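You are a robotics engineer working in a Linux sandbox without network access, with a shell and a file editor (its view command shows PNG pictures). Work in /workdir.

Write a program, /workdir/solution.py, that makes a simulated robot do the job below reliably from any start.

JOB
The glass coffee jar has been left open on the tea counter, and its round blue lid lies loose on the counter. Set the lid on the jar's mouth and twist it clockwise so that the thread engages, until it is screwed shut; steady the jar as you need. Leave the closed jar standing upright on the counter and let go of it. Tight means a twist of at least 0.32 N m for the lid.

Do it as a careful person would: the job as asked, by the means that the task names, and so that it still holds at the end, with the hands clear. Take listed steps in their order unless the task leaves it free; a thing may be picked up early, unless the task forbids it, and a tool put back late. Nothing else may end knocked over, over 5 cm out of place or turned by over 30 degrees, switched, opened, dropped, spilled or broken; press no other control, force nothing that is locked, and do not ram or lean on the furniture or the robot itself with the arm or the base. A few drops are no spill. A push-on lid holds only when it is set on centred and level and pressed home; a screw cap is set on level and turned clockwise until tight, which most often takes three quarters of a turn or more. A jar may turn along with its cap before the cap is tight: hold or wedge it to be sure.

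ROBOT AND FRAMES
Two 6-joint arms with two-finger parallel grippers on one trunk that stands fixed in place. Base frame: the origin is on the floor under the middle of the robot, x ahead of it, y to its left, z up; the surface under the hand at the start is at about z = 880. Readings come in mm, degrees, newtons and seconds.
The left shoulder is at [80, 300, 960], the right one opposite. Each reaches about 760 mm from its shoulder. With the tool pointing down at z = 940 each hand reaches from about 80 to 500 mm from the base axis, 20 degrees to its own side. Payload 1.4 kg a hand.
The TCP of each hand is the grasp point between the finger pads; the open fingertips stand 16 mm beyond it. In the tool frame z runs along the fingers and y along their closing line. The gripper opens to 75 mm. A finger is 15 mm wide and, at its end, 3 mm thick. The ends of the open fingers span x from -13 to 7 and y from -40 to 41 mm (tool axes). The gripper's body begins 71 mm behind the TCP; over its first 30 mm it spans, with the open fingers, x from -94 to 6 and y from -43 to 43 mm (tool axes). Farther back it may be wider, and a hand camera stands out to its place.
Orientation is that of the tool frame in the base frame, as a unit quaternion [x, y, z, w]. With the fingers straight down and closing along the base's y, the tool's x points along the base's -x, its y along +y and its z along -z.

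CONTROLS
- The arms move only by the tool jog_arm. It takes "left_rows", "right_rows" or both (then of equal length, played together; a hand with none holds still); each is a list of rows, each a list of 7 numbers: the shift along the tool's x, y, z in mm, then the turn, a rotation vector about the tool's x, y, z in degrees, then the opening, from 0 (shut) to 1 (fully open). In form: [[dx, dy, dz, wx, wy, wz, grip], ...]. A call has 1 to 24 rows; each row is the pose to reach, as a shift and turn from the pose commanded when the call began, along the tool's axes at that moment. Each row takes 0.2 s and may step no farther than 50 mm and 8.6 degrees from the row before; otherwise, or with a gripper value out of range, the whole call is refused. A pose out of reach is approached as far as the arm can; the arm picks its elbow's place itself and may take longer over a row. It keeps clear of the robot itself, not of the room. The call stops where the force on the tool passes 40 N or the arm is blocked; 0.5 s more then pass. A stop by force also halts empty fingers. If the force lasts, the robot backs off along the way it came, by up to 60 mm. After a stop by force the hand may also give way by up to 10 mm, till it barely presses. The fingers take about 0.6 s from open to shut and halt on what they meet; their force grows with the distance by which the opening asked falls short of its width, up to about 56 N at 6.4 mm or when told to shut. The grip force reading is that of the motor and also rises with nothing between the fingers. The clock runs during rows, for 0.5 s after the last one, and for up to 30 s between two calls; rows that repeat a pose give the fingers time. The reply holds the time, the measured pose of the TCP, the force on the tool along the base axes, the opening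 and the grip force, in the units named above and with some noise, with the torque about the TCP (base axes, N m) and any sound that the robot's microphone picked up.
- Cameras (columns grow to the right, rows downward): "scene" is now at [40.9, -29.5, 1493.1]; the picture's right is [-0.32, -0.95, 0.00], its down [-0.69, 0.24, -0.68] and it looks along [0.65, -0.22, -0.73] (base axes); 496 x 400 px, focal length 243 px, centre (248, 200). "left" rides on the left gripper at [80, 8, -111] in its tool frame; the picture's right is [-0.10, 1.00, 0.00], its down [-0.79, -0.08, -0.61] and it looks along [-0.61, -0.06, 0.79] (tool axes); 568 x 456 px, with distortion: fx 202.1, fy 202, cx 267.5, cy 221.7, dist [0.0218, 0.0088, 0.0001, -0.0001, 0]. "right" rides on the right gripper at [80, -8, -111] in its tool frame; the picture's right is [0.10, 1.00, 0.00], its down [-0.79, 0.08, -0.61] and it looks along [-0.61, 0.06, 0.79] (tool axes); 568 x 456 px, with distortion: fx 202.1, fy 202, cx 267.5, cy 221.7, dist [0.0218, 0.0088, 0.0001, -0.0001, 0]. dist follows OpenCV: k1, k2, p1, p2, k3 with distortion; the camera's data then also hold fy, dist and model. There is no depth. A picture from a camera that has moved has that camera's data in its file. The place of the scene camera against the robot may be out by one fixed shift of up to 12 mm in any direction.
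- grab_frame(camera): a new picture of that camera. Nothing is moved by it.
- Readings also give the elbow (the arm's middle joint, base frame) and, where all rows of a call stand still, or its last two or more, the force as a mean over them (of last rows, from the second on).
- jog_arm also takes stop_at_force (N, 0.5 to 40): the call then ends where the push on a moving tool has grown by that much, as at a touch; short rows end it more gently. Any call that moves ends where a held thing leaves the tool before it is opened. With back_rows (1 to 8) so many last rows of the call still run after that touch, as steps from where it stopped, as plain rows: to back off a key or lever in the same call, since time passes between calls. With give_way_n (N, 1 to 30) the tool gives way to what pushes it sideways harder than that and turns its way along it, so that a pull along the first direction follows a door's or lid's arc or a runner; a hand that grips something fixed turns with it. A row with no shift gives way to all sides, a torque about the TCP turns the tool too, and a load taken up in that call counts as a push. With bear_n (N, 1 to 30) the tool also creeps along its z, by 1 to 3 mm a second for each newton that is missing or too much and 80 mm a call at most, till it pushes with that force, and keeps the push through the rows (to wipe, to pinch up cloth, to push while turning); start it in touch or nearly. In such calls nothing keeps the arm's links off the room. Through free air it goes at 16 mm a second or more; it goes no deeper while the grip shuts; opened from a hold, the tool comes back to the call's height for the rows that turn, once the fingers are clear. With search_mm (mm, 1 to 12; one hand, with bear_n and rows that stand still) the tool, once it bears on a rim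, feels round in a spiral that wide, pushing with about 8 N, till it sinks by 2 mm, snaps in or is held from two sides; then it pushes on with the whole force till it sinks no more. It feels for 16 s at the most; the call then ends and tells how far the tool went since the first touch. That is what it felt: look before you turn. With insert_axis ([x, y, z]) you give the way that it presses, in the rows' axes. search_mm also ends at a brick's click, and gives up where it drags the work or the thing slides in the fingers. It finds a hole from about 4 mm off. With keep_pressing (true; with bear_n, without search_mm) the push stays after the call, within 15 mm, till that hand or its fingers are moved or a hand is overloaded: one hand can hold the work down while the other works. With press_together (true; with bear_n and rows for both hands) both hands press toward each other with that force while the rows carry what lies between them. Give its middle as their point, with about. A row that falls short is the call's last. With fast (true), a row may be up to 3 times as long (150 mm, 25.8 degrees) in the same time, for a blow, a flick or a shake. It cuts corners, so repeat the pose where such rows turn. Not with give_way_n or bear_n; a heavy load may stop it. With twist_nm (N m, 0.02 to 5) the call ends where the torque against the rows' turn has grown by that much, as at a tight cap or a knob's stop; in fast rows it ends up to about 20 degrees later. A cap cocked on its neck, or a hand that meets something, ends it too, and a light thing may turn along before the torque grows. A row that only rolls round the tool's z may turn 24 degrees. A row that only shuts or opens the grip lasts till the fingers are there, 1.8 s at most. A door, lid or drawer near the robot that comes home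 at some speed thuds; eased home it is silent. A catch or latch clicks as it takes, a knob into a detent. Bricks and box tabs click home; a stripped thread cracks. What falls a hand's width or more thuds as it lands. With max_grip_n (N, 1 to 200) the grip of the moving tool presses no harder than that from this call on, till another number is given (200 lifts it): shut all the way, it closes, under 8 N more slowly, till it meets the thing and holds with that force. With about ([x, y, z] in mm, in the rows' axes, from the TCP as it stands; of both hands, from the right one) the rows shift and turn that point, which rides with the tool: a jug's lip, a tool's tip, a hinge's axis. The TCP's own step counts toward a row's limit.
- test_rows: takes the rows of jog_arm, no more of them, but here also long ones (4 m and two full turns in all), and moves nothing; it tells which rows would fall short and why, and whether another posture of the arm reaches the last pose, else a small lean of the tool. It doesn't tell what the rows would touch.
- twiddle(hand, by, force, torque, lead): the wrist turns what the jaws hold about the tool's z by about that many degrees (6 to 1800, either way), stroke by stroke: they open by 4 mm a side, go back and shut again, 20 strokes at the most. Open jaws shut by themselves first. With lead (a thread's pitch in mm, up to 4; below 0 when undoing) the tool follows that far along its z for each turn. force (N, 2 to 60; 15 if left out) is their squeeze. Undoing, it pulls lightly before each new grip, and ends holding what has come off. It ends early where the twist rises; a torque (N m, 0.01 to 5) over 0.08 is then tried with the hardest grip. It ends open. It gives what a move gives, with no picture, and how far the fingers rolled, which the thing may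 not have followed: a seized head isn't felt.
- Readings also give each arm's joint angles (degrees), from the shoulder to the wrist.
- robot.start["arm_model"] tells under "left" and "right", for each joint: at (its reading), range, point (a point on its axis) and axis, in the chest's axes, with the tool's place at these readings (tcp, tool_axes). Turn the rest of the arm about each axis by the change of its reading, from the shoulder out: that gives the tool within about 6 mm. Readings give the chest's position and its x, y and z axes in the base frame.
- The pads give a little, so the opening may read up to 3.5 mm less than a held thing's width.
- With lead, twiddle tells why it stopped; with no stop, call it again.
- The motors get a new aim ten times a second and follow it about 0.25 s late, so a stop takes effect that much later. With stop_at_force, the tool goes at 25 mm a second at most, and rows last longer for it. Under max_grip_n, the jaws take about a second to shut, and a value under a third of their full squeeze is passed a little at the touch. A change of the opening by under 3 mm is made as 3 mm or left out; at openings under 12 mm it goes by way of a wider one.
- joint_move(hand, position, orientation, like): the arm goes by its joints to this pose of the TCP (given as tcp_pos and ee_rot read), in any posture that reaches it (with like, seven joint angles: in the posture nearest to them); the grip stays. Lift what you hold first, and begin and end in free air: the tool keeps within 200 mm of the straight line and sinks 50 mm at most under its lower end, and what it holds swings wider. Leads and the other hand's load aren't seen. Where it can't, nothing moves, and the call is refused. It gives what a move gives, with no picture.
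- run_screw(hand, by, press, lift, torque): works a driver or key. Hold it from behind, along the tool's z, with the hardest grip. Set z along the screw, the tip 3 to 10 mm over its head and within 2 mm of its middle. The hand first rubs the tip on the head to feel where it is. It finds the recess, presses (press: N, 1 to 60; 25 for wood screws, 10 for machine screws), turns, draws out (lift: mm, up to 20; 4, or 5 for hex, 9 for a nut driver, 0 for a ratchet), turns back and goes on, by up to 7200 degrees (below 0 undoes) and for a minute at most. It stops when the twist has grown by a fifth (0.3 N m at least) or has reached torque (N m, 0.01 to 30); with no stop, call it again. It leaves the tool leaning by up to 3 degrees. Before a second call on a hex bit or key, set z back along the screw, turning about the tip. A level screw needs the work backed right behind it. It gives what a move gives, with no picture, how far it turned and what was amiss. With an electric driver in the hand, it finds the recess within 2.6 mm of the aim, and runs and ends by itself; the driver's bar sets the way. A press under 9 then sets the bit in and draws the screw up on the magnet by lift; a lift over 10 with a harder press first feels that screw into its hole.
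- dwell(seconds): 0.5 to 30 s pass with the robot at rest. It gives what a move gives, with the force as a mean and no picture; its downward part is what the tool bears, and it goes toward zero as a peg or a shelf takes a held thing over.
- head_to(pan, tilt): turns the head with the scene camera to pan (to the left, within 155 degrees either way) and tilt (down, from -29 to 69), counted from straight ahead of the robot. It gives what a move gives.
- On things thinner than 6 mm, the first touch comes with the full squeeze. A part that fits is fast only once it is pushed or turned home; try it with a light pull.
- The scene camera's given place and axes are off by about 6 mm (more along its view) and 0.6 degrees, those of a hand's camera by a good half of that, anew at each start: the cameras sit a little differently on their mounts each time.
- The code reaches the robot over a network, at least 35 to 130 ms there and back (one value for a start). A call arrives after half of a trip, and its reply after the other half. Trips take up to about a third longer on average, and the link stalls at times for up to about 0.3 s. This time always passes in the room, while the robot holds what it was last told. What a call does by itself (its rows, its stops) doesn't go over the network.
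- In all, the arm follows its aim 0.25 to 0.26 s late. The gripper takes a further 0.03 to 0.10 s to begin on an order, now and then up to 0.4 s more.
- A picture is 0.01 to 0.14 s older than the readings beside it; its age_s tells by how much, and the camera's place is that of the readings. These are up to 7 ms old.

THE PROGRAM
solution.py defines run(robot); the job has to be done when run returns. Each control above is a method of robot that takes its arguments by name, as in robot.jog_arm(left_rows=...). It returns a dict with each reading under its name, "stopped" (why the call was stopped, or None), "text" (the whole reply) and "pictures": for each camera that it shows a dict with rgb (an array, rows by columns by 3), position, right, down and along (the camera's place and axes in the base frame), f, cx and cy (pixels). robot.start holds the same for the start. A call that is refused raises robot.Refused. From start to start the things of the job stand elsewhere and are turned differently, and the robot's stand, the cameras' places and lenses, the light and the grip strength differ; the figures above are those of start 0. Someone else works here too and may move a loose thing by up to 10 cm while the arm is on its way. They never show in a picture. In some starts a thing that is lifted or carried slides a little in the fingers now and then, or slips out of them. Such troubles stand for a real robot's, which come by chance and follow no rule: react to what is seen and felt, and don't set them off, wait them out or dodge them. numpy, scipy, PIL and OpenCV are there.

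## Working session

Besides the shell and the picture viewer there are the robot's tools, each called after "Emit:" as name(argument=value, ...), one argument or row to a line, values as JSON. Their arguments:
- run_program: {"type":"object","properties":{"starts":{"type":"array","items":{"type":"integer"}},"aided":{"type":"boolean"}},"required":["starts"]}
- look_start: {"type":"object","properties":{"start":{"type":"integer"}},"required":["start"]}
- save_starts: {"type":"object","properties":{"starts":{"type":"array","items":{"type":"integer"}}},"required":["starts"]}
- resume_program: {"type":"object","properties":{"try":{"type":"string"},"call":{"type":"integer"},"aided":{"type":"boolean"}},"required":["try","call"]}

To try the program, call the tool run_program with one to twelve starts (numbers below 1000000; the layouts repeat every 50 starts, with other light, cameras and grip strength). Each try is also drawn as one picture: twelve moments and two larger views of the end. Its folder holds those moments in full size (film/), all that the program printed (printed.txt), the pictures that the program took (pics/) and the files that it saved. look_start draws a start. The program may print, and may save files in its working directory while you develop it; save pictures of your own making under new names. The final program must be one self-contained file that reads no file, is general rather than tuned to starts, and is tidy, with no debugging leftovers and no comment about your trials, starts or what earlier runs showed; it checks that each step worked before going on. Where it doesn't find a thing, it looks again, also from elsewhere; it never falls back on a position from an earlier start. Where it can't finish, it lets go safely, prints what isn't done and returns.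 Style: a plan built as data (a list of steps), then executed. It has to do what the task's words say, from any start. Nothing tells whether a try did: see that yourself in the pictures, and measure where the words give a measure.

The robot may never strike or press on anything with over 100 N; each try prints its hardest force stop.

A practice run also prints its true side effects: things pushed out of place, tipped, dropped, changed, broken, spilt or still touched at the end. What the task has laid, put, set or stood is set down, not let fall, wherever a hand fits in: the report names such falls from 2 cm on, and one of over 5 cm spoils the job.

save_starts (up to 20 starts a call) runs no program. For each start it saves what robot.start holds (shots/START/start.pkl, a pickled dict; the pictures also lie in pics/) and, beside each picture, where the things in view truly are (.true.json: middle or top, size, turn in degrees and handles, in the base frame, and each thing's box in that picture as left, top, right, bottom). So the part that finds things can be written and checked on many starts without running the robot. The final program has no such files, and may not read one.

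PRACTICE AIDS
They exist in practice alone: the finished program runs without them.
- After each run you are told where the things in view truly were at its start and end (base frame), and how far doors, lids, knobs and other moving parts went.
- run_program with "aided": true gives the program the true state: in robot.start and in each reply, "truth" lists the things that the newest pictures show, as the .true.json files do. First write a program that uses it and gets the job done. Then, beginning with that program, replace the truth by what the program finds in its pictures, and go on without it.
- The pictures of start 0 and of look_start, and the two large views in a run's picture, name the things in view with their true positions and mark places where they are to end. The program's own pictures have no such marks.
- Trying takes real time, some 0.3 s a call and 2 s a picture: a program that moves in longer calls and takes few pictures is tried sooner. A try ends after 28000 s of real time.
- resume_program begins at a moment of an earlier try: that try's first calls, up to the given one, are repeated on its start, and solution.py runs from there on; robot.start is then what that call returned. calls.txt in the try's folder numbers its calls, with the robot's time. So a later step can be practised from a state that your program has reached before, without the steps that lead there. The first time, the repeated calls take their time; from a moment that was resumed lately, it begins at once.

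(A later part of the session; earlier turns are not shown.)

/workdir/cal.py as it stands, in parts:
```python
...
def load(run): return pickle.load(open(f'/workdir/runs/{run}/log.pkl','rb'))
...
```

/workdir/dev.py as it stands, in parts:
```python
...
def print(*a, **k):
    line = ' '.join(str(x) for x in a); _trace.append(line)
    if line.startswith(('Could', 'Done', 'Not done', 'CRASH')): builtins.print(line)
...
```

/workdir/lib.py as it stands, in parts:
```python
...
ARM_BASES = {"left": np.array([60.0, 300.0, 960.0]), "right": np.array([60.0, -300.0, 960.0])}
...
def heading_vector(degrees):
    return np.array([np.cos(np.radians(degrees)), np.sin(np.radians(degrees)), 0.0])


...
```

View /workdir/runs/022_start21/film.png

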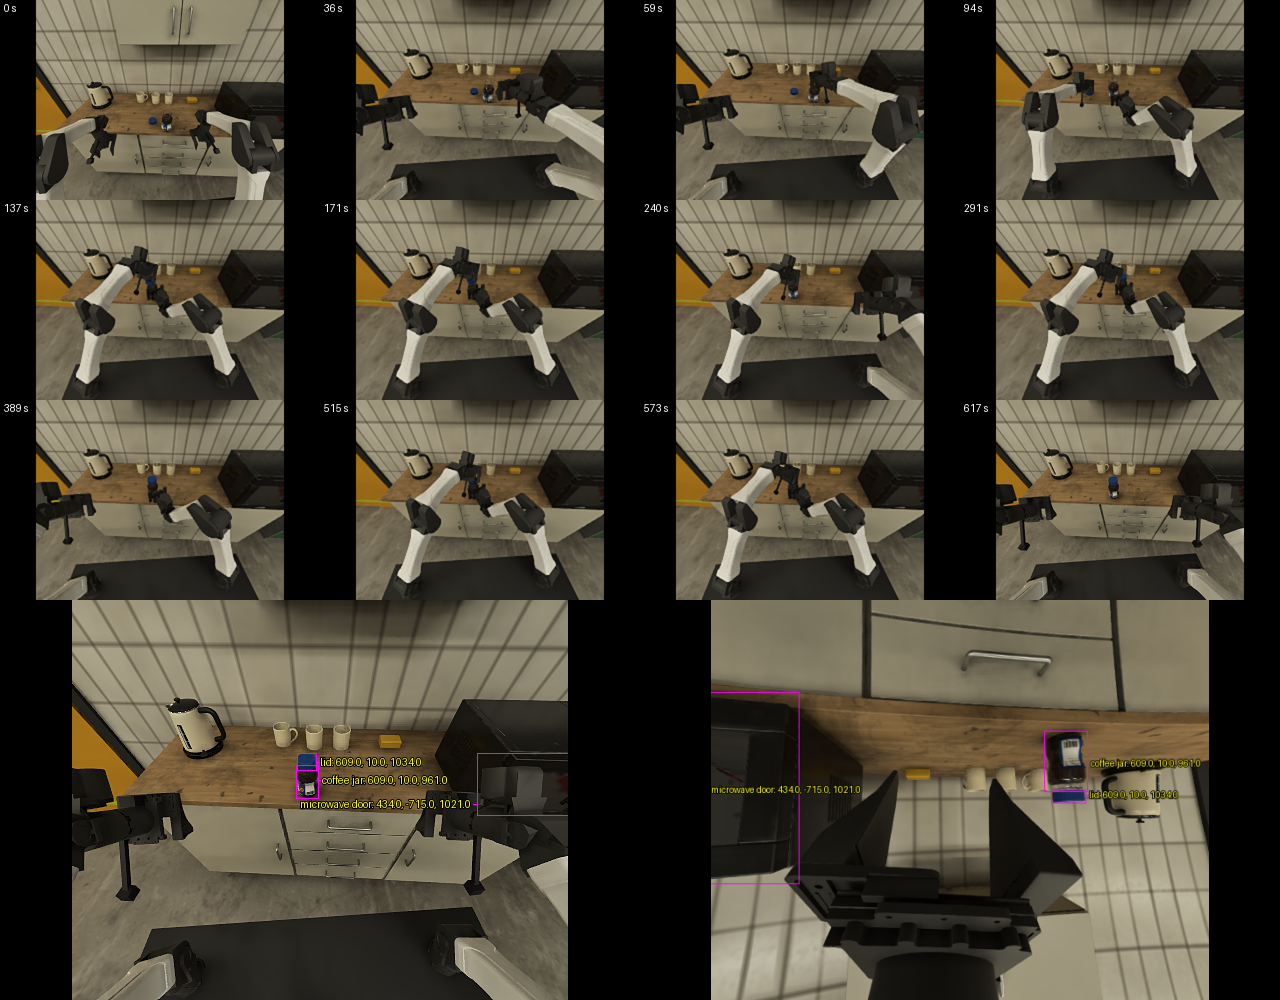

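```bash
cd /workdir && sed -n '33,36p;67,125p' /tmp/t21.txt | cut -c1-200
```

```text
STEP survey
   search [568.8 -91.8 880. ] 0.82
   search [651.6  13.1 880. ] 0.85
  done call 25 t 40.7 gaps 75.0 74.9 jar [567, -96, 961] y-157 t0 lid [648, 9, 893] y-6 t0
STEP bring_jar
   mv 52 r 5 F p-4.5 [ 571.2 -135.9 1046. ] h18 err [-0.5  1.1 -0.1] 0.2 Mz 0.01 0.08 g 64.1 59.1 jar [562, -137, 972] y-161 t0 lid [649, 208, 899] y11 t1
   mv 53 r 13 F p-4.5 [ 613.7   12.5 1047.8] h30 err [-0.1 -0.5  1.7] 0.6 Mz -0.01 0.01 g 64.1 58.6 jar [605, 11, 972] y-146 t1 lid [649, 208, 899] y11 t1
   mv 54 r 6 c p-4.5 [ 615.9   14.2 1039. ] h30 err [2.7 0.4 6. ] 0.8 Mz 0.05 -0.05 g 64.1 58.6 jar [607, 13, 962] y-146 t1 lid [649, 208, 899] y11 t1
   mv 55 r 3 c p0.0 [ 614.2   13.2 1036.4] h30 err [-1.9 -0.  -2.6] 0.8 Mz 0.02 0.09 g 64.1 58.6 jar [605, 12, 962] y-146 t1 lid [649, 208, 899] y11 t1
   mv 57 r 9 F p0.0 [ 531.3  -38.7 1041.5] h30 err [ 2.5 -3.2  5.4] 0.7 Mz 0.04 -0.02 g 64.1 74.6 jar [606, 12, 961] y-145 t0 lid [649, 208, 899] y11 t1
  done call 57 t 88.2 gaps 64.1 74.6 jar [606, 12, 961] y-145 t0 lid [649, 208, 899] y11 t1
STEP take_waist
   mv 58 r 5 F p0.0 [ 495.9  -19.9 1029.1] h19 err [ 1.2  1.9 -0.9] 0.4 Mz 0.01 0.06 g 64.1 74.6 jar [606, 12, 961] y-145 t0 lid [649, 208, 899] y11 t1
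   fit 7 right 141 [611.8  13.8 881.7] q 0.43 off [-1.5 -0.3 -1.2] jar [606, 12, 961] y-145 t0 lid [649, 208, 899] y11 t1
   mv 60 r 5 F p0.0 [ 540.   -10.5 1008. ] h19 err [1.2 0.4 1.3] 0.5 Mz 0.05 -0.06 g 64.1 74.6 jar [606, 12, 961] y-145 t0 lid [649, 208, 899] y11 t1
   fit 8 right 141 [613.4  11.4 882.1] q 0.49 off [-1.6 -0.2 -1.2] jar [606, 12, 961] y-145 t0 lid [649, 208, 899] y11 t1
   mv 62 r 7 F p0.0 [549.3 -10.8 942.1] h19 err [-0.9 -0.1 -0. ] 0.3 Mz 0.01 -0.04 g 64.1 74.6 jar [606, 12, 961] y-145 t0 lid [649, 208, 899] y11 t1
   mv 63 r 3 F p0.0 [560.5  -6.8 944.7] h19 err [1.5 0.1 2.6] 0.5 Mz 0.05 -0.08 g 64.1 74.6 jar [606, 12, 961] y-145 t0 lid [649, 208, 899] y11 t1
   mv 64 r 2 F p0.0 [569.6  -4.2 943.5] h19 err [ 0.6 -0.4  1.4] 0.5 Mz 0.01 -0.04 g 64.1 74.6 jar [606, 12, 961] y-145 t0 lid [649, 208, 899] y11 t1
   mv 65 r 2 F p0.0 [578.5  -1.5 942.9] h19 err [-0.6 -0.5 -0.2] 0.1 Mz 0.04 -0.05 g 64.1 74.6 jar [606, 12, 961] y-145 t0 lid [649, 208, 899] y11 t1
   mv 66 r 3 F p0.0 [589.5   3.5 944.8] h19 err [1.5 0.6 2. ] 0.2 Mz 0.03 -0.02 g 64.1 74.6 jar [606, 12, 961] y-145 t0 lid [649, 208, 899] y11 t1
   mv 67 r 2 F p0.0 [597.2   6.1 942.7] h19 err [-0.2  0.4  0.3] 0.4 Mz 0.03 -0.01 g 64.1 74.6 jar [606, 12, 961] y-145 t0 lid [649, 208, 899] y11 t1
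   mv 68 r 3 F p0.0 [606.7   9.  941.1] h19 err [-0.1 -0.  -1. ] 0.3 Mz 0.06 0.05 g 64.1 74.8 jar [606, 12, 961] y-145 t0 lid [649, 208, 899] y11 t1
  done call 69 t 102.0 gaps 64.1 72.9 jar [606, 12, 962] y-145 t0 lid [649, 208, 899] y11 t1
STEP seat_lid
   mv 70 l 11 F p0.0 [ 576.5  146.4 1089.2] h-28 err [ 3.1 -0.3  2.7] 0.4 Mz 0.0 0.01 g 63.4 72.9 jar [606, 12, 962] y-145 t0 lid [574, 152, 1085] y-4 t1
   mv 71 l 6 F p0.0 [ 563.8   36.5 1085.2] h-28 err [ 2.2 -1.3 -1.3] 0.2 Mz -0.07 -0.03 g 63.2 72.9 jar [606, 12, 962] y-145 t0 lid [559, 42, 1080] y-2 t1
   fit 9 left 50 [ 563.4   36.2 1067.3   -2.     0.1] q 0.98 off [-0.4 -0.1 -4.8] jar [606, 12, 962] y-145 t0 lid [559, 41, 1080] y-2 t1
   fit 9 left 141 [611.5   7.7 880.4] q 0.40 off [-0.4 -0.1 -4.8] jar [606, 12, 962] y-145 t0 lid [559, 41, 1080] y-2 t1
   mv 73 l 10 F p0.0 [ 590.4   19.3 1061.6] h-28 err [-25.7   0.4 -12.4] 0.9 Mz -0.04 -0.06 g 63.2 72.9 jar [606, 12, 962] y-145 t0 lid [587, 25, 1056] y-2 t0
   fit 10 left 50 [ 589.    20.2 1042.7   -1.3    0.1] q 1.00 off [-0.4  0.  -4.9] jar [606, 12, 962] y-145 t0 lid [587, 25, 1056] y-2 t0
   fit 10 left 141 [610.3   7.6 880.1] q 0.26 off [-0.4  0.  -4.9] jar [606, 12, 962] y-145 t0 lid [587, 25, 1056] y-2 t0
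   mv 75 l 5 F p0.0 [ 593.6   17.3 1061.9] h-28 err [-20.9   0.7 -12.2] 1.1 Mz 0.02 -0.05 g 63.2 72.9 jar [606, 12, 962] y-145 t0 lid [589, 23, 1056] y-2 t1
   fit 11 left 50 [ 592.5   18.5 1043.1   -1.5    0.1] q 1.00 off [-0.3  0.2 -4.8] jar [606, 12, 962] y-145 t0 lid [589, 23, 1056] y-2 t1
   fit 11 left 141 [611.    7.6 880.9] q 0.26 off [-0.3  0.2 -4.8] jar [606, 12, 962] y-145 t0 lid [589, 23, 1056] y-2 t1
   mv 77 l 5 F p0.0 [ 593.3   17.7 1061.7] h-27 err [-22.3   0.7 -13.1] 1.3 Mz 0.04 -0.02 g 63.2 72.9 jar [606, 12, 962] y-145 t0 lid [589, 23, 1056] y-2 t1
   fit 12 left 50 [ 592.2   18.3 1043.3   -1.3    0.2] q 1.00 off [-0.4  0.2 -5. ] jar [606, 12, 962] y-145 t0 lid [589, 23, 1056] y-2 t1
   fit 12 left 141 [611.4   7.3 880.7] q 0.30 off [-0.4  0.2 -5. ] jar [606, 12, 962] y-145 t0 lid [589, 23, 1056] y-2 t1
   mv 79 l 5 F p0.0 [ 591.4   17.4 1061.1] h-28 err [-24.3  -0.6 -13.6] 0.6 Mz 0.02 0.01 g 63.2 72.9 jar [606, 12, 962] y-145 t0 lid [587, 23, 1056] y-3 t1
   fit 13 left 50 [ 589.8   17.9 1042.8   -1.6    0.4] q 1.00 off [-0.4  0.2 -4.9] jar [606, 12, 962] y-145 t0 lid [587, 23, 1056] y-3 t1
   fit 13 left 141 [610.9   7.9 880.2] q 0.28 off [-0.4  0.2 -4.9] jar [606, 12, 962] y-145 t0 lid [587, 23, 1056] y-3 t1
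   mv 81 l 5 F p0.0 [ 591.3   18.6 1061.4] h-28 err [-24.    0.2 -12.6] 0.8 Mz -0.01 -0.03 g 63.2 72.9 jar [606, 12, 962] y-145 t0 lid [587, 23, 1056] y-3 t1
   fit 14 left 50 [ 589.9   18.5 1043.    -1.6    0.3] q 1.00 off [-0.5  0.  -4.9] jar [606, 12, 962] y-145 t0 lid [587, 23, 1056] y-3 t1
   fit 14 left 141 [611.8   7.8 880.3] q 0.25 off [-0.5  0.  -4.9] jar [606, 12, 962] y-145 t0 lid [587, 23, 1056] y-3 t1
   mv 83 l 5 F p0.0 [ 590.8   17.2 1061.1] h-28 err [-24.7  -1.6 -13. ] 0.8 Mz -0.06 -0.06 g 63.2 72.9 jar [606, 12, 962] y-145 t0 lid [587, 23, 1056] y-3 t1
   mv 84 l 9 F p0.0 [ 602.4   14.9 1062.2] h-28 err [-4.5  1.8 -9.9] 2.3 Mz 0.05 -0.04 g 63.2 72.9 jar [607, 12, 962] y-145 t0 lid [597, 18, 1054] y-2 t9
   mv 85 l 2 c p0.0 [ 602.8   12.5 1061.6] h-28 err [-3.  -0.2 -0.5] 0.9 Mz -0.01 -0.02 g 63.2 72.9 jar [607, 12, 962] y-145 t0 lid [598, 17, 1054] y-2 t11
   mv 86 l 2 c p1.5 [ 604.7   12.9 1060.2] h-28 err [-1.5  1.  -0.9] 0.4 Mz 0.06 -0.06 g 63.2 72.9 jar [607, 12, 962] y-145 t0 lid [599, 16, 1054] y-2 t12
   mv 87 l 4 c p1.5 [ 608.8    8.6 1055.6] h-28 err [-2.9 -0.8 -2.6] 0.8 Mz -0.01 -0.06 g 63.2 72.9 jar [607, 12, 962] y-145 t0 lid [604, 13, 1050] y-2 t11
   mv 88 l 10 c p1.5 [ 605.4   13.3 1060.3] h-27 err [-11.    1.9   4.2] 3.7 Mz 0.05 -0.04 g 63.2 72.9 jar [604, 18, 962] y-144 t0 lid [602, 19, 1054] y-2 t4
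   mv 89 l 6 c p2.0 [ 606.3   13.4 1059. ] h-27 err [-9.3  2.4  6.8] 3.7 Mz 0.04 -0.05 g 63.2 72.9 jar [604, 17, 962] y-144 t0 lid [602, 19, 1054] y-2 t4
   mv 90 l 5 F p0.0 [ 603.5   15.8 1061.8] h-27 err [-12.8   3.3 -12.3] 3.3 Mz 0.1 -0.11 g 63.2 72.9 jar [602, 20, 962] y-143 t0 lid [600, 22, 1055] y-2 t3
   fit 15 left 50 [ 602.8   16.8 1042.5   -1.3    0.3] q 1.00 off [-0.4  0.2 -4.8] jar [602, 20, 962] y-143 t0 lid [600, 22, 1055] y-2 t3
   fit 15 left 141 [606.7  15.6 880.7] q 0.21 off [-0.4  0.2 -4.8] jar [602, 20, 962] y-143 t0 lid [600, 22, 1055] y-2 t3
   mv 92 l 3 F p0.0 [ 595.    22.2 1062.1] h-27 err [-15.2   0.4 -12.5] 0.9 Mz 0.01 0.06 g 63.2 72.9 jar [602, 22, 962] y-143 t0 lid [591, 27, 1056] y-2 t1
   fit 16 left 50 [ 593.7   23.  1043.3   -1.1    0.2] q 1.00 off [-0.4  0.1 -4.8] jar [602, 22, 962] y-143 t0 lid [591, 27, 1056] y-2 t1
   fit 16 left 141 [605.8  18.8 880.7] q 0.27 off [-0.4  0.1 -4.8] jar [602, 22, 962] y-143 t0 lid [591, 27, 1056] y-2 t1
   mv 94 l 4 F p0.0 [ 582.6   29.1 1066.1] h-28 err [-27.2  -1.8  -8.6] 1.6 Mz 0.05 -0.02 g 63.2 72.9 jar [602, 22, 962] y-143 t0 lid [578, 32, 1061] y-2 t1
   fit 17 left 50 [ 580.3   29.4 1047.2   -1.7   -0.1] q 1.00 off [-0.4 -0.  -4.8] jar [602, 22, 962] y-143 t0 lid [578, 32, 1061] y-2 t1
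   fit 17 left 141 [606.1  19.8 879.2] q 0.27 off [-0.4 -0.  -4.8] jar [602, 22, 962] y-143 t0 lid [578, 32, 1061] y-2 t1
   mv 96 l 5 F p0.0 [ 588.3   27.  1061.9] h-27 err [-20.8  -2.1 -11.2] 0.4 Mz -0.06 0.05 g 63.2 72.9 jar [602, 22, 962] y-143 t0 lid [582, 30, 1056] y-2 t1
   fit 18 left 50 [ 586.4   27.5 1043.1   -1.4   -0.3] q 0.98 off [-0.4 -0.2 -4.7] jar [602, 22, 962] y-143 t0 lid [582, 30, 1056] y-2 t1
   fit 18 left 141 [607.4  19.3 880.4] q 0.25 off [-0.4 -0.2 -4.7] jar [602, 22, 962] y-143 t0 lid [582, 30, 1056] y-2 t1
```

```bash
cd /workdir && sed -n '206,300p' /tmp/t21.txt | cut -c1-200
```

```text
   fit 38 left 141 [616.8   3.3 878.4] q 0.30 off [-0.6 -0.1 -4.7] jar [610, 6, 962] y-145 t0 lid [590, 19, 1056] y-3 t1
   mv 159 l 6 F p0.0 [ 594.4   13.6 1059.1] h-28 err [-26.5  -1.5 -13. ] 1.6 Mz -0.02 0.03 g 63.2 72.9 jar [610, 6, 962] y-145 t0 lid [591, 19, 1056] y-2 t2
   mv 160 l 9 F p0.0 [ 606.5    8.8 1060.7] h-29 err [-4.6 -0.1 -9.4] 2.9 Mz 0.0 -0.06 g 63.2 72.9 jar [611, 5, 961] y-146 t0 lid [601, 13, 1054] y-2 t9
   mv 161 l 3 c p0.0 [ 606.6    5.7 1060.3] h-29 err [-3.1 -2.8  0.3] 1.1 Mz -0.07 -0.04 g 63.2 72.9 jar [611, 5, 962] y-146 t0 lid [602, 11, 1054] y-2 t11
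   mv 162 l 2 c p1.5 [ 608.     6.9 1058.8] h-29 err [-2.4 -1.1 -0.2] 1.0 Mz -0.01 -0.06 g 63.2 72.9 jar [611, 5, 962] y-146 t0 lid [602, 11, 1054] y-2 t11
   mv 163 l 4 c p1.5 [ 615.9    1.1 1046. ] h-29 err [  0.3  -2.5 -10. ] 1.8 Mz 0.06 -0.15 g 63.2 72.9 jar [611, 4, 962] y-146 t0 lid [610, 5, 1040] y-2 t10
   mv 164 l 9 c p1.5 [ 608.1    9.4 1041.7] h-27 err [-13.4   1.4 -12.4] 2.3 Mz 0.1 -0.09 g 63.2 72.9 jar [606, 15, 962] y-144 t1 lid [605, 16, 1037] y-1 t1
   mv 165 l 7 c p2.0 [ 607.8   10.5 1041.2] h-27 err [-13.2   2.2  -8.8] 2.1 Mz 0.18 -0.02 g 63.2 72.9 jar [605, 16, 962] y-144 t0 lid [605, 16, 1037] y-1 t0
  done call 165 t 220.3 gaps 63.2 72.9 jar [605, 16, 962] y-144 t0 lid [605, 16, 1037] y-1 t0
STEP screw_lid
   mv 166 l 3 c p1.5 [ 608.8   12.6 1040.9] h-30 err [-0.3  2.4 -0.4] 0.9 Mz 0.17 -0.06 g 63.2 72.9 jar [605, 16, 962] y-144 t0 lid [605, 16, 1037] y-5 t0
   mv 167 l 4 c p1.5 [ 608.4   12.1 1041.4] h-38 err [-0.6  1.9  0.1] 1.1 Mz 0.13 -0.04 g 63.2 72.9 jar [605, 17, 962] y-144 t1 lid [604, 17, 1037] y-13 t1
   mv 168 l 3 c p0.0 [ 608.3   12.3 1040.6] h-38 err [-0.2  0.1 -0.7] 0.2 Mz -0.01 -0.06 g 63.2 72.9 jar [605, 16, 962] y-144 t0 lid [605, 17, 1037] y-13 t1
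   mv 170 l 7 F p0.0 [ 593.2   16.3 1009.9] h-15 err [-10.4   1.5 -31.2] 5.9 Mz -0.1 0.02 g 75.0 72.9 jar [606, 17, 962] y-143 t0 lid [606, 17, 1036] y-12 t0
Could not screw the lid tight: the left hand has no proper hold, at an opening of 70.2 mm.
STEP let_go
   mv 172 l 3 c p0.0 [ 589.    19.  1014.9] h-16 err [-2.7  0.5  2.6] 0.5 Mz -0.29 0.28 g 66.0 72.9 jar [606, 16, 962] y-143 t0 lid [606, 16, 1036] y-12 t0
   mv 174 r 12 F p0.0 [540.  -12.1 938.4] h20 err [-0.6  0.7 -2. ] 0.4 Mz -0.08 0.03 g 63.7 75.0 jar [608, 14, 962] y-140 t0 lid [608, 14, 1036] y-9 t0
   mv 175 r 7 F p0.0 [483.2 -32.4 979.7] h20 err [-0.4  0.1  1.3] 0.7 Mz -0.1 0.07 g 63.7 75.0 jar [608, 14, 962] y-140 t0 lid [608, 14, 1036] y-9 t0
   mv 176 r 14 F p0.0 [ 328.9 -330.  1055.6] h-0 err [-1.1 -0.  -4.4] 0.9 Mz -0.06 -0.11 g 63.7 75.0 jar [608, 15, 962] y-140 t0 lid [608, 14, 1036] y-9 t0
   mv 178 l 7 F p0.0 [ 522.4   46.8 1019.7] h-13 err [ -7.5   3.9 -26.2] 5.1 Mz -0.04 -0.06 g 74.8 75.0 jar [609, 15, 961] y-140 t0 lid [609, 15, 1036] y-9 t0
   mv 179 l 14 F p0.0 [ 322.1  328.5 1053.1] h0 err [-7.9 -1.4 -6.9] 2.9 Mz 0.05 -0.06 g 74.8 75.0 jar [609, 15, 961] y-140 t0 lid [609, 15, 1036] y-9 t0
  done call 179 t 246.2 gaps 74.8 75.0 jar [609, 15, 961] y-140 t0 lid [609, 15, 1036] y-9 t0
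STEP survey
   search [608.9  17.1 880. ] 0.81
   search [ 606.9   17.1 1025. ] 0.88
  done call 181 t 247.3 gaps 74.8 75.0 jar [609, 15, 961] y-140 t0 lid [609, 15, 1036] y-9 t0
STEP take_waist
   mv 182 r 18 F p0.0 [ 498.7  -22.7 1032.2] h19 err [-0.1 -1.7  2.2] 0.4 Mz 0.03 -0.01 g 74.8 75.0 jar [609, 15, 961] y-140 t0 lid [609, 15, 1036] y-9 t0
   fit 39 right 141 [613.9  16.7 880.3] q 0.37 off [-1.3 -0.5 -1. ] jar [609, 15, 961] y-140 t0 lid [609, 15, 1036] y-9 t0
   mv 184 r 5 F p0.0 [ 541.2   -9.2 1006.7] h19 err [-0.1 -0.7  1.5] 0.3 Mz 0.09 -0.08 g 74.8 75.0 jar [609, 15, 961] y-140 t0 lid [609, 15, 1036] y-9 t0
   fit 40 right 141 [614.4  14.3 879.4] q 0.40 off [-1.3 -0.2 -1. ] jar [609, 15, 961] y-140 t0 lid [609, 15, 1036] y-9 t0
   mv 186 r 7 F p0.0 [551.2  -7.6 938.7] h19 err [ 0.1 -0.1 -0.7] 0.6 Mz 0.05 -0.02 g 74.8 75.0 jar [609, 15, 961] y-140 t0 lid [609, 15, 1036] y-9 t0
   mv 187 r 2 F p0.0 [560.4  -4.1 939.5] h19 err [-0.1  0.3  0.5] 0.2 Mz 0.08 0.0 g 74.8 75.0 jar [609, 15, 961] y-140 t0 lid [609, 15, 1036] y-9 t0
   mv 188 r 3 F p0.0 [570.2  -0.8 939.2] h19 err [ 0.2  0.2 -0.2] 0.3 Mz 0.04 -0.02 g 74.8 75.0 jar [609, 15, 961] y-140 t0 lid [609, 15, 1036] y-9 t0
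   mv 189 r 2 F p0.0 [579.6   3.5 939.3] h19 err [0.3 1.  0.1] 0.2 Mz 0.08 0.0 g 74.8 75.0 jar [609, 15, 961] y-140 t0 lid [609, 15, 1036] y-9 t0
   mv 190 r 2 F p0.0 [588.8   5.8 938.8] h19 err [-0.2  0.3 -0.5] 0.1 Mz 0.04 -0.08 g 74.8 75.0 jar [609, 15, 961] y-140 t0 lid [609, 15, 1036] y-9 t0
   mv 191 r 3 F p0.0 [597.6   8.8 939.3] h19 err [-0.8  0.3 -0. ] 0.1 Mz 0.03 -0.05 g 74.8 75.0 jar [609, 16, 961] y-139 t0 lid [609, 16, 1036] y-8 t0
   mv 192 r 3 F p0.0 [607.5  11.5 940.6] h19 err [-0.5 -0.3  1.3] 0.3 Mz 0.06 -0.04 g 74.8 75.0 jar [609, 16, 961] y-139 t0 lid [609, 16, 1036] y-8 t0
  done call 193 t 264.2 gaps 74.8 73.5 jar [610, 16, 962] y-139 t0 lid [610, 16, 1036] y-8 t0
STEP take_cap
   mv 194 l 13 F p0.0 [ 494.8   79.7 1073.3] h-27 err [ -9.3   4.1 -15.2] 3.4 Mz 0.05 -0.03 g 74.8 73.5 jar [610, 16, 962] y-139 t0 lid [610, 16, 1036] y-8 t0
   mv 195 l 3 F p0.0 [ 524.7   61.4 1050.8] h-27 err [-4.3  1.6 -7.7] 2.0 Mz -0.04 -0.05 g 74.8 73.5 jar [610, 16, 962] y-139 t0 lid [610, 16, 1036] y-8 t0
   fit 41 left 50 [ 620.3    8.3 1023. ] q 1.00 off [-0.4  0.  -5. ] jar [610, 16, 962] y-139 t0 lid [610, 16, 1036] y-8 t0
   mv 197 l 6 F p0.0 [ 554.9   32.5 1045.9] h-30 err [-24.8  -9.9  -3.5] 5.9 Mz -0.26 0.17 g 74.8 73.5 jar [626, -17, 962] y-144 t0 lid [626, -17, 1036] y-13 t0
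   fit 42 left 50 [ 632.9  -22.2 1023. ] q 1.00 off [-0.3 -0.5 -4.7] jar [626, -17, 962] y-144 t0 lid [626, -17, 1036] y-13 t0
   mv 199 l 3 F p0.0 [ 552.4   29.6 1046. ] h-31 err [-10.7  -2.    0.2] 2.3 Mz -0.38 0.27 g 74.8 73.5 jar [626, -17, 962] y-144 t0 lid [626, -17, 1036] y-13 t0
   mv 200 l 5 F p0.0 [ 553.1   28.6 1045.7] h-32 err [-19.6  -1.9   0.5] 4.0 Mz -0.28 0.26 g 74.8 73.5 jar [626, -18, 962] y-144 t0 lid [626, -18, 1036] y-13 t0
   mv 201 l 6 F p0.0 [ 558.2   22.4 1045.4] h-32 err [-22.2  -4.    0.7] 4.7 Mz -0.39 0.4 g 74.8 73.5 jar [630, -26, 962] y-145 t0 lid [630, -26, 1036] y-14 t0
   mv 202 l 7 F p0.0 [ 562.9   14.5 1045.6] h-32 err [-24.2  -7.8   1.5] 4.5 Mz -0.62 0.54 g 74.8 73.5 jar [634, -36, 961] y-147 t0 lid [634, -36, 1036] y-16 t0
   mv 203 l 8 F p0.0 [ 567.4   12.8 1044.9] h-32 err [-29.6  -6.3   1.3] 4.5 Mz -0.54 0.39 g 74.8 73.5 jar [637, -41, 961] y-148 t0 lid [637, -41, 1036] y-17 t0
   mv 204 l 9 F p0.0 [ 569.2    7.2 1043.7] h-31 err [-35.3  -9.5   0.6] 4.5 Mz -0.77 0.26 g 74.8 73.5 jar [640, -49, 962] y-149 t0 lid [640, -49, 1036] y-18 t0
   mv 205 l 10 F p0.0 [ 570.     7.5 1043.5] h-31 err [-45.   -7.9   1. ] 5.0 Mz -0.84 0.25 g 74.8 73.5 jar [640, -49, 962] y-149 t0 lid [640, -49, 1036] y-18 t0
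   mv 206 l 12 F p0.0 [ 571.5    5.  1043.4] h-31 err [-52.6  -8.3   1.4] 5.2 Mz -0.93 0.32 g 74.8 73.5 jar [640, -52, 962] y-150 t1 lid [640, -52, 1037] y-19 t1
   mv 207 l 13 F p0.0 [ 572.2    3.8 1043. ] h-30 err [-61.5  -8.    1.6] 5.6 Mz -1.09 0.11 g 74.8 73.5 jar [641, -54, 962] y-151 t1 lid [641, -55, 1037] y-20 t1
   mv 208 l 11 F p0.0 [ 572.5    3.8 1041.6] h-30 err [-61.3  -7.8   0.2] 5.7 Mz -1.05 0.13 g 74.8 73.5 jar [641, -54, 962] y-151 t1 lid [641, -55, 1037] y-20 t1
   mv 209 l 11 F p0.0 [ 574.5    2.5 1039. ] h-30 err [-59.   -7.8  -2.5] 5.5 Mz -1.03 -0.1 g 74.8 73.5 jar [641, -55, 962] y-151 t1 lid [641, -56, 1037] y-20 t1
   mv 210 l 10 F p0.0 [ 574.9    2.2 1037.9] h-30 err [-58.4  -7.9  -3.5] 5.6 Mz -1.26 -0.01 g 74.8 73.5 jar [641, -56, 962] y-151 t1 lid [641, -57, 1037] y-20 t1
   STOP jog_arm stopped in row 1 (left hand): the force on the tool passed its limit at 204 N (the readings are from after the stop); the commanded pose is now the measured one
Could not take hold of the lid on the jar: stopped in row 1 (left hand): the force on the tool passed its limit at 204 N (the readings are from after the stop); the commanded pose is now the measured 
STEP let_go
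   mv 213 r 12 F p0.0 [575.1 -87.  948.1] h0 err [ 12.2 -37.3   6. ] 9.0 Mz 0.04 0.04 g 0.0 75.0 jar [632, -80, 961] y-141 t0 lid [632, -80, 1036] y-16 t0
   mv 214 r 7 F p0.0 [ 519.8 -110.7  989.1] h-7 err [  7.6 -22.3   1. ] 7.7 Mz 0.03 0.07 g 0.0 75.0 jar [632, -80, 961] y-141 t0 lid [632, -80, 1036] y-16 t0
   mv 215 r 12 F p0.0 [ 303.  -324.5 1058.3] h-7 err [-27.4   2.3  -1.7] 7.9 Mz 0.04 -0.05 g 0.0 75.0 jar [632, -80, 961] y-141 t0 lid [632, -80, 1036] y-16 t0
   mv 217 l 7 F p0.0 [ 581.8   19.5 1023.3] h-18 err [ 30.5  14.3 -45.8] 6.6 Mz -0.05 -0.05 g 75.0 75.0 jar [632, -80, 961] y-141 t0 lid [632, -80, 1036] y-16 t0
   mv 218 l 17 F p0.0 [ 360.3  353.2 1046. ] h8 err [ 33.2  18.9 -14. ] 5.7 Mz -0.01 -0.08 g 75.0 75.0 jar [632, -80, 961] y-141 t0 lid [632, -80, 1036] y-16 t0
  done call 218 t 317.7 gaps 75.0 75.0 jar [632, -80, 961] y-141 t0 lid [632, -80, 1036] y-16 t0
STEP survey
   search [633.3 -76.2 880. ] 0.85
   search [ 631.3  -76.2 1025. ] 0.89
  done call 220 t 318.8 gaps 75.0 75.0 jar [632, -80, 961] y-141 t0 lid [632, -80, 1036] y-16 t0
STEP take_neck
   mv 221 r 15 F p0.0 [ 513.8 -143.2 1031.4] h15 err [ -3.7 -19.5  -0.6] 6.5 Mz 0.02 -0.1 g 75.0 75.0 jar [632, -80, 961] y-141 t0 lid [632, -80, 1036] y-16 t0
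   fit 43 right 141 [640.5 -77.9 881.2] q 0.61 off [-1.4 -0.5 -1. ] jar [632, -80, 961] y-141 t0 lid [632, -80, 1036] y-16 t0
   mv 223 r 7 F p0.0 [ 589.5 -121.5 1033.1] h16 err [ -1.5 -22.2  -0.2] 5.0 Mz 0.0 -0.06 g 75.0 75.0 jar [632, -80, 961] y-141 t0 lid [632, -80, 1036] y-16 t0
   fit 44 right 141 [648.3 -78.3 880.8] q 0.35 off [-1.3 -0.3 -1. ] jar [632, -80, 961] y-141 t0 lid [632, -80, 1036] y-16 t0
   mv 225 r 4 F p0.0 [ 603.3 -128.8 1026.3] h14 err [ -5.2 -18.   -6.4] 3.7 Mz 0.01 0.02 g 75.0 75.0 jar [636, -79, 962] y-142 t0 lid [636, -79, 1036] y-16 t0
   mv 226 r 7 F p0.0 [ 621.3 -116.1 1022.1] h16 err [ -2.2 -16.6 -10.7] 2.9 Mz 0.02 0.02 g 75.0 75.0 jar [650, -70, 962] y-149 t0 lid [650, -70, 1036] y-23 t0
   mv 227 r 7 F p0.0 [ 634.6 -100.  1023.4] h19 err [ -2.5 -10.9  -9.3] 2.0 Mz 0.01 -0.04 g 75.0 75.0 jar [662, -61, 961] y-158 t0 lid [662, -61, 1036] y-32 t0
   mv 228 r 6 F p0.0 [ 647.4  -85.  1027.7] h21 err [-3.2 -5.9 -5.1] 1.0 Mz 0.01 0.0 g 75.0 75.0 jar [670, -54, 963] y-170 t3 lid [674, -54, 1037] y-44 t3
Could not take the jar by its neck: the right hand has no proper hold, at an opening of 0.0 mm.
STEP let_go
   mv 230 r 1 c p0.0 [ 649.3  -84.2 1032.9] h21 err [ 0.6 -1.7  0.1] 0.5 Mz 0.0 0.02 g 75.0 0.0 jar [675, -47, 961] y-163 t0 lid [675, -47, 1036] y-34 t0
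   mv 231 r 3 c p0.0 [ 651.9  -85.8 1036.3] h21 err [ 1.9 -2.5  3.4] 0.8 Mz 0.02 -0.02 g 75.0 0.0 jar [675, -47, 961] y-163 t0 lid [675, -47, 1036] y-34 t0
   mv 233 r 9 F p0.0 [ 562.7 -117.1 1048. ] h20 err [ 5.5  1.9 11.8] 1.7 Mz 0.02 0.07 g 75.0 74.8 jar [681, -40, 961] y-168 t0 lid [681, -40, 1036] y-39 t0
   mv 234 r 7 F p0.0 [ 504.6 -129.1 1100. ] h20 err [ 1.3  8.9 12. ] 1.9 Mz 0.03 0.07 g 75.0 74.8 jar [681, -40, 961] y-168 t0 lid [681, -40, 1036] y-39 t0
   mv 235 r 11 F p0.0 [ 314.2 -305.9 1067.7] h2 err [-15.   24.6   7.7] 2.8 Mz 0.02 0.01 g 75.0 74.8 jar [681, -40, 961] y-168 t0 lid [681, -40, 1036] y-39 t0
   mv 236 l 7 F p0.0 [ 328.8  366.5 1074.6] h14 err [ 32.4  15.  -11.7] 4.4 Mz 0.05 -0.01 g 75.0 74.8 jar [681, -40, 961] y-168 t0 lid [681, -40, 1036] y-39 t0
   mv 237 l 2 F p0.0 [ 356.5  346.6 1054.8] h5 err [27.8 14.1 -5.2] 4.1 Mz 0.11 -0.03 g 75.0 74.8 jar [681, -40, 961] y-168 t0 lid [681, -40, 1036] y-39 t0
  done call 237 t 348.0 gaps 75.0 74.8 jar [681, -40, 961] y-168 t0 lid [681, -40, 1036] y-39 t0
STEP survey
   search [683.  -33.4 880. ] 0.83
   search [ 679.   -35.4 1025. ] 0.90
  done call 239 t 349.1 gaps 75.0 74.8 jar [681, -40, 961] y-168 t0 lid [681, -40, 1036] y-39 t0
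STEP take_neck
```

```bash
cd /workdir && cat cal.py | head -40; ls shots/0 shots/0/pics; python3 - <<'E'
import json,glob,numpy as np
from lib import *
rows=[]
for s in range(40):
    T={}
    for f in glob.glob(f'shots/{s}/pics/*.true.json'):
        d=json.load(open(f))
        for t in (d if isinstance(d,list) else d.get('things',d.get('truth',[]))): T[t['name']]=t
    if s==0: print({k:v for k,v in T.items() if k in('lid','tea counter drawer 1','microwave door')}); print(list(T))
E
```

```text
from lib import *
import pickle
np.set_printoptions(precision=1,suppress=True,linewidth=200)
def load(run): return pickle.load(open(f'/workdir/runs/{run}/log.pkl','rb'))
def view_of(e,fingers=True):
    v=View(e['pic']); v.eye=e['eye']; v.axes=e['axes']; hide_gripper(v,e['tcp'],Rot.from_quat(e['turn']),e['gap'],fingers); return v
def rectify(v,foot,R=50,h0=-8,h1=195,s=4,marks=True):
    t=(v.eye-foot)*FLAT; d=np.linalg.norm(t); t/=d; a=np.cross(UP,t)
    r,h=np.meshgrid(np.arange(-R,R,1/s),np.arange(h1,h0,-1/s))
    c=np.abs(r)/d
    P=foot+(np.abs(r)*c)[...,None]*t+(r*np.sqrt(1-c*c))[...,None]*a+h[...,None]*UP
    px=v.project(P).astype(np.float32)
    im=cv2.remap(np.ascontiguousarray(v.rgb[...,::-1]),px,None,cv2.INTER_CUBIC)
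    im=(255*(im/255.)**0.75).astype(np.uint8)
    if marks:
        for hh in np.arange(0,164,5.):
            for sg in(-1,1): cv2.circle(im,(int((R+sg*jar_radius(hh))*s),int((h1-hh)*s)),1,(0,0,255) if hh%20 else (0,255,0),-1)
    return im
def held_lid(e):
    v=view_of(e,False); t=Rot.from_quat(e['turn']); a=unit(t.apply(UP)*FLAT)
    held=tool_turn(0,52).inv().apply([4,0,-18.5]); ax=t.apply(tool_turn(0,52).inv().apply(UP))
    p,sd,q=find_outline(v,lambda at: lid_outline(v.eye,at,ax),e['tcp']+t.apply(held),(6,6,10))
    return p,ax,q,(tool_turn(0,52)*t.inv()).apply(p-e['tcp'])
shots/0:
pics
start.pkl

shots/0/pics:
000_left.json
000_left.png
000_left.true.json
000_right.json
000_right.png
000_right.true.json
000_scene.json
000_scene.png
000_scene.true.json
{'lid': {'name': 'lid', 'centre': [590.0, 23.0, 893.0], 'size': [66.0, 65.0, 26.0], 'yaw': -7.0, 'tilt': 0, 'foot_top_z': [880.0, 906.0], 'box': [26, 349, 110, 401]}, 'tea counter drawer 1': {'name': 'tea counter drawer 1', 'centre': [664.0, -167.0, 710.0], 'handles': [[446.0, -141.0, 752.0]], 'moves': 'slides', 'axis': [-0.99, 0.12, 0.0], 'now': 0.0, 'shut_open': [0.0, 391.0], 'box': [-41, 211, 199, 295]}, 'microwave door': {'name': 'microwave door', 'centre': [371.0, -700.0, 1021.0], 'handles': [[302.0, -838.0, 1021.0]], 'moves': 'turns', 'axis': [0.0, 0.0, -1.0], 'pivot': [377.0, -528.0, 1015.0], 'now': 0.0, 'shut_open': [0.0, 100.0]}}
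['coffee jar', 'lid', 'tea counter drawer 1', 'microwave door', 'kettle switch', 'mug']
```

```bash
cd /workdir && cat > lay.py <<'E'
import json,glob,numpy as np
from lib import *
def layouts():
    out={}
    for s in range(40):
        T={}
        for f in glob.glob(f'/workdir/shots/{s}/pics/*.true.json'):
            d=json.load(open(f))
            for t in (d if isinstance(d,list) else d.get('things',d.get('truth',[]))): T[t['name']]=t
        yaw=T['lid']['yaw']; inward=heading_vector(yaw); left=heading_vector(yaw+90)
        mw=np.array(T['microwave door']['centre'])
        out[s]=dict(yaw=yaw,mw=(mw@inward,mw@left),jar=np.array(T['coffee jar']['centre']),lid=np.array(T['lid']['centre']),T=T)
    return out
if __name__=='__main__':
    import pickle
    L=layouts()
    for s,l in L.items():
        inward=heading_vector(l['yaw']); left=heading_vector(l['yaw']+90)
        f=glob.glob(f'runs/02[012]_start{s}/state_survey.pkl'); e=pickle.load(open(f[0],'rb'))[0] if f else None
        edge=l['mw'][0]+26
        print(s,'yaw',l['yaw'],'edge %.0f'%edge,'mwside %.0f'%l['mw'][1],'est',e and (round(e['room_yaw'],1),e['edge']),'jar dep %.0f side %.0f'%(l['jar']@inward-edge,l['jar']@left),'lid dep %.0f side %.0f'%(l['lid']@inward-edge,l['lid']@left),'dL %.0f'%np.linalg.norm((l['lid']-ARM_BASES['left'])[:2]))
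E
python3 lay.py | sed 's/np.float64//g'
```

```text
Traceback (most recent call last):
  File "/workdir/lay.py", line 16, in <module>
    L=layouts()
  File "/workdir/lay.py", line 11, in layouts
    mw=np.array(T['microwave door']['centre'])
                ~^^^^^^^^^^^^^^^^^^
KeyError: 'microwave door'
```

```bash
cd /workdir && sed -i "s/mw=np.array(T\['microwave door'\]\['centre'\])/mw=np.array(T['microwave door']['centre']) if 'microwave door' in T else np.array(T['tea counter drawer 1']['centre'])-226*inward-565*left/" lay.py && python3 lay.py | sed 's/np.float64//g'
```

```text
0 yaw -7.0 edge 480 mwside -650 est ((-7.0), (495.0)) jar dep 77 side -20 lid dep 103 side 95 dL 598
1 yaw -3.0 edge 526 mwside -647 est ((-3.0), (536.0)) jar dep 64 side -21 lid dep 110 side 97 dL 626
2 yaw 2.0 edge 528 mwside -650 est ((2.3), (531.0)) jar dep 61 side -185 lid dep 102 side 95 dL 595
3 yaw -4.0 edge 487 mwside -684 est ((-3.9), (504.0)) jar dep 71 side -59 lid dep 104 side 60 dL 603
4 yaw 3.0 edge 498 mwside -650 est ((3.1), (502.0)) jar dep 64 side -184 lid dep 100 side 96 dL 559
5 yaw 0.0 edge 530 mwside -619 est ((0.1), (537.0)) jar dep 70 side -22 lid dep 102 side 125 dL 598
6 yaw 1.0 edge 444 mwside -689 est ((0.9), (452.0)) jar dep 54 side -105 lid dep 109 side 53 dL 546
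7 yaw 6.0 edge 468 mwside -663 est ((6.7), (478.0)) jar dep 61 side -84 lid dep 105 side 82 dL 526
8 yaw -6.0 edge 488 mwside -665 est ((-5.4), (489.0)) jar dep 45 side -214 lid dep 103 side 79 dL 606
9 yaw 7.0 edge 464 mwside -704 est ((6.9), (481.0)) jar dep 94 side -212 lid dep 111 side 40 dL 540
10 yaw 1.0 edge 507 mwside -678 est ((0.5), (530.0)) jar dep 85 side -140 lid dep 111 side 65 dL 600
11 yaw 3.0 edge 546 mwside -658 est ((2.8), (559.0)) jar dep 58 side -207 lid dep 102 side 86 dL 610
12 yaw 3.0 edge 484 mwside -640 est ((3.6), (490.0)) jar dep 80 side 7 lid dep 103 side 104 dL 547
13 yaw 3.0 edge 451 mwside -664 est ((3.3), (456.0)) jar dep 88 side -56 lid dep 104 side 80 dL 526
14 yaw 2.0 edge 539 mwside -623 est ((2.2), (538.0)) jar dep 67 side -33 lid dep 99 side 122 dL 594
15 yaw 1.0 edge 452 mwside -651 est ((0.9), (467.0)) jar dep 91 side -89 lid dep 108 side 93 dL 536
16 yaw 0.0 edge 475 mwside -690 est ((0.1), (478.0)) jar dep 29 side -66 lid dep 101 side 55 dL 571
17 yaw 4.0 edge 516 mwside -703 est ((3.0), (538.0)) jar dep 41 side -261 lid dep 106 side 41 dL 598
18 yaw 1.0 edge 470 mwside -702 est ((0.8), (487.0)) jar dep 66 side -135 lid dep 113 side 41 dL 578
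19 yaw 5.0 edge 496 mwside -670 est ((4.8), (516.0)) jar dep 62 side -191 lid dep 109 side 73 dL 564
20 yaw 7.0 edge 501 mwside -666 est ((7.0), (518.0)) jar dep 72 side -53 lid dep 110 side 77 dL 557
21 yaw -6.0 edge 532 mwside -666 est ((-6.0), (543.0)) jar dep 47 side -35 lid dep 111 side 77 dL 656
22 yaw -2.0 edge 456 mwside -627 est ((-2.6), (473.0)) jar dep 43 side 0 lid dep 111 side 115 dL 551
23 yaw 3.0 edge 505 mwside -625 est ((2.7), (513.0)) jar dep 55 side -80 lid dep 113 side 118 dL 571
24 yaw 6.0 edge 499 mwside -657 est ((6.3), (510.0)) jar dep 69 side -29 lid dep 101 side 87 dL 549
25 yaw 2.0 edge 485 mwside -696 est ((1.5), (490.0)) jar dep 43 side -172 lid dep 109 side 46 dL 581
26 yaw 0.0 edge 513 mwside -708 est ((0.8), (529.0)) jar dep 65 side -157 lid dep 102 side 36 dL 615
27 yaw -3.0 edge 456 mwside -701 est ((-3.8), (469.0)) jar dep 88 side -64 lid dep 110 side 42 dL 584
28 yaw -3.0 edge 490 mwside -612 est None jar dep 65 side -72 lid dep 101 side 132 dL 573
29 yaw 3.0 edge 458 mwside -709 est None jar dep 78 side -271 lid dep 105 side 36 dL 552
30 yaw -4.0 edge 459 mwside -615 est None jar dep 78 side -104 lid dep 106 side 128 dL 555
31 yaw -4.0 edge 480 mwside -656 est None jar dep 77 side -105 lid dep 110 side 87 dL 592
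32 yaw -1.0 edge 507 mwside -655 est None jar dep 88 side -48 lid dep 108 side 89 dL 600
33 yaw -7.0 edge 528 mwside -643 est None jar dep 84 side -181 lid dep 103 side 103 dL 641
34 yaw -6.0 edge 518 mwside -684 est None jar dep 60 side -132 lid dep 105 side 61 dL 642
35 yaw 4.0 edge 522 mwside -703 est None jar dep 58 side -85 lid dep 100 side 42 dL 598
36 yaw -5.0 edge 456 mwside -622 est None jar dep 38 side -87 lid dep 104 side 122 dL 556
37 yaw -6.0 edge 526 mwside -617 est None jar dep 35 side -99 lid dep 109 side 127 dL 632
38 yaw 6.0 edge 501 mwside -677 est None jar dep 57 side -96 lid dep 101 side 66 dL 559
39 yaw -3.0 edge 454 mwside -632 est None jar dep 46 side 18 lid dep 109 side 111 dL 553
```

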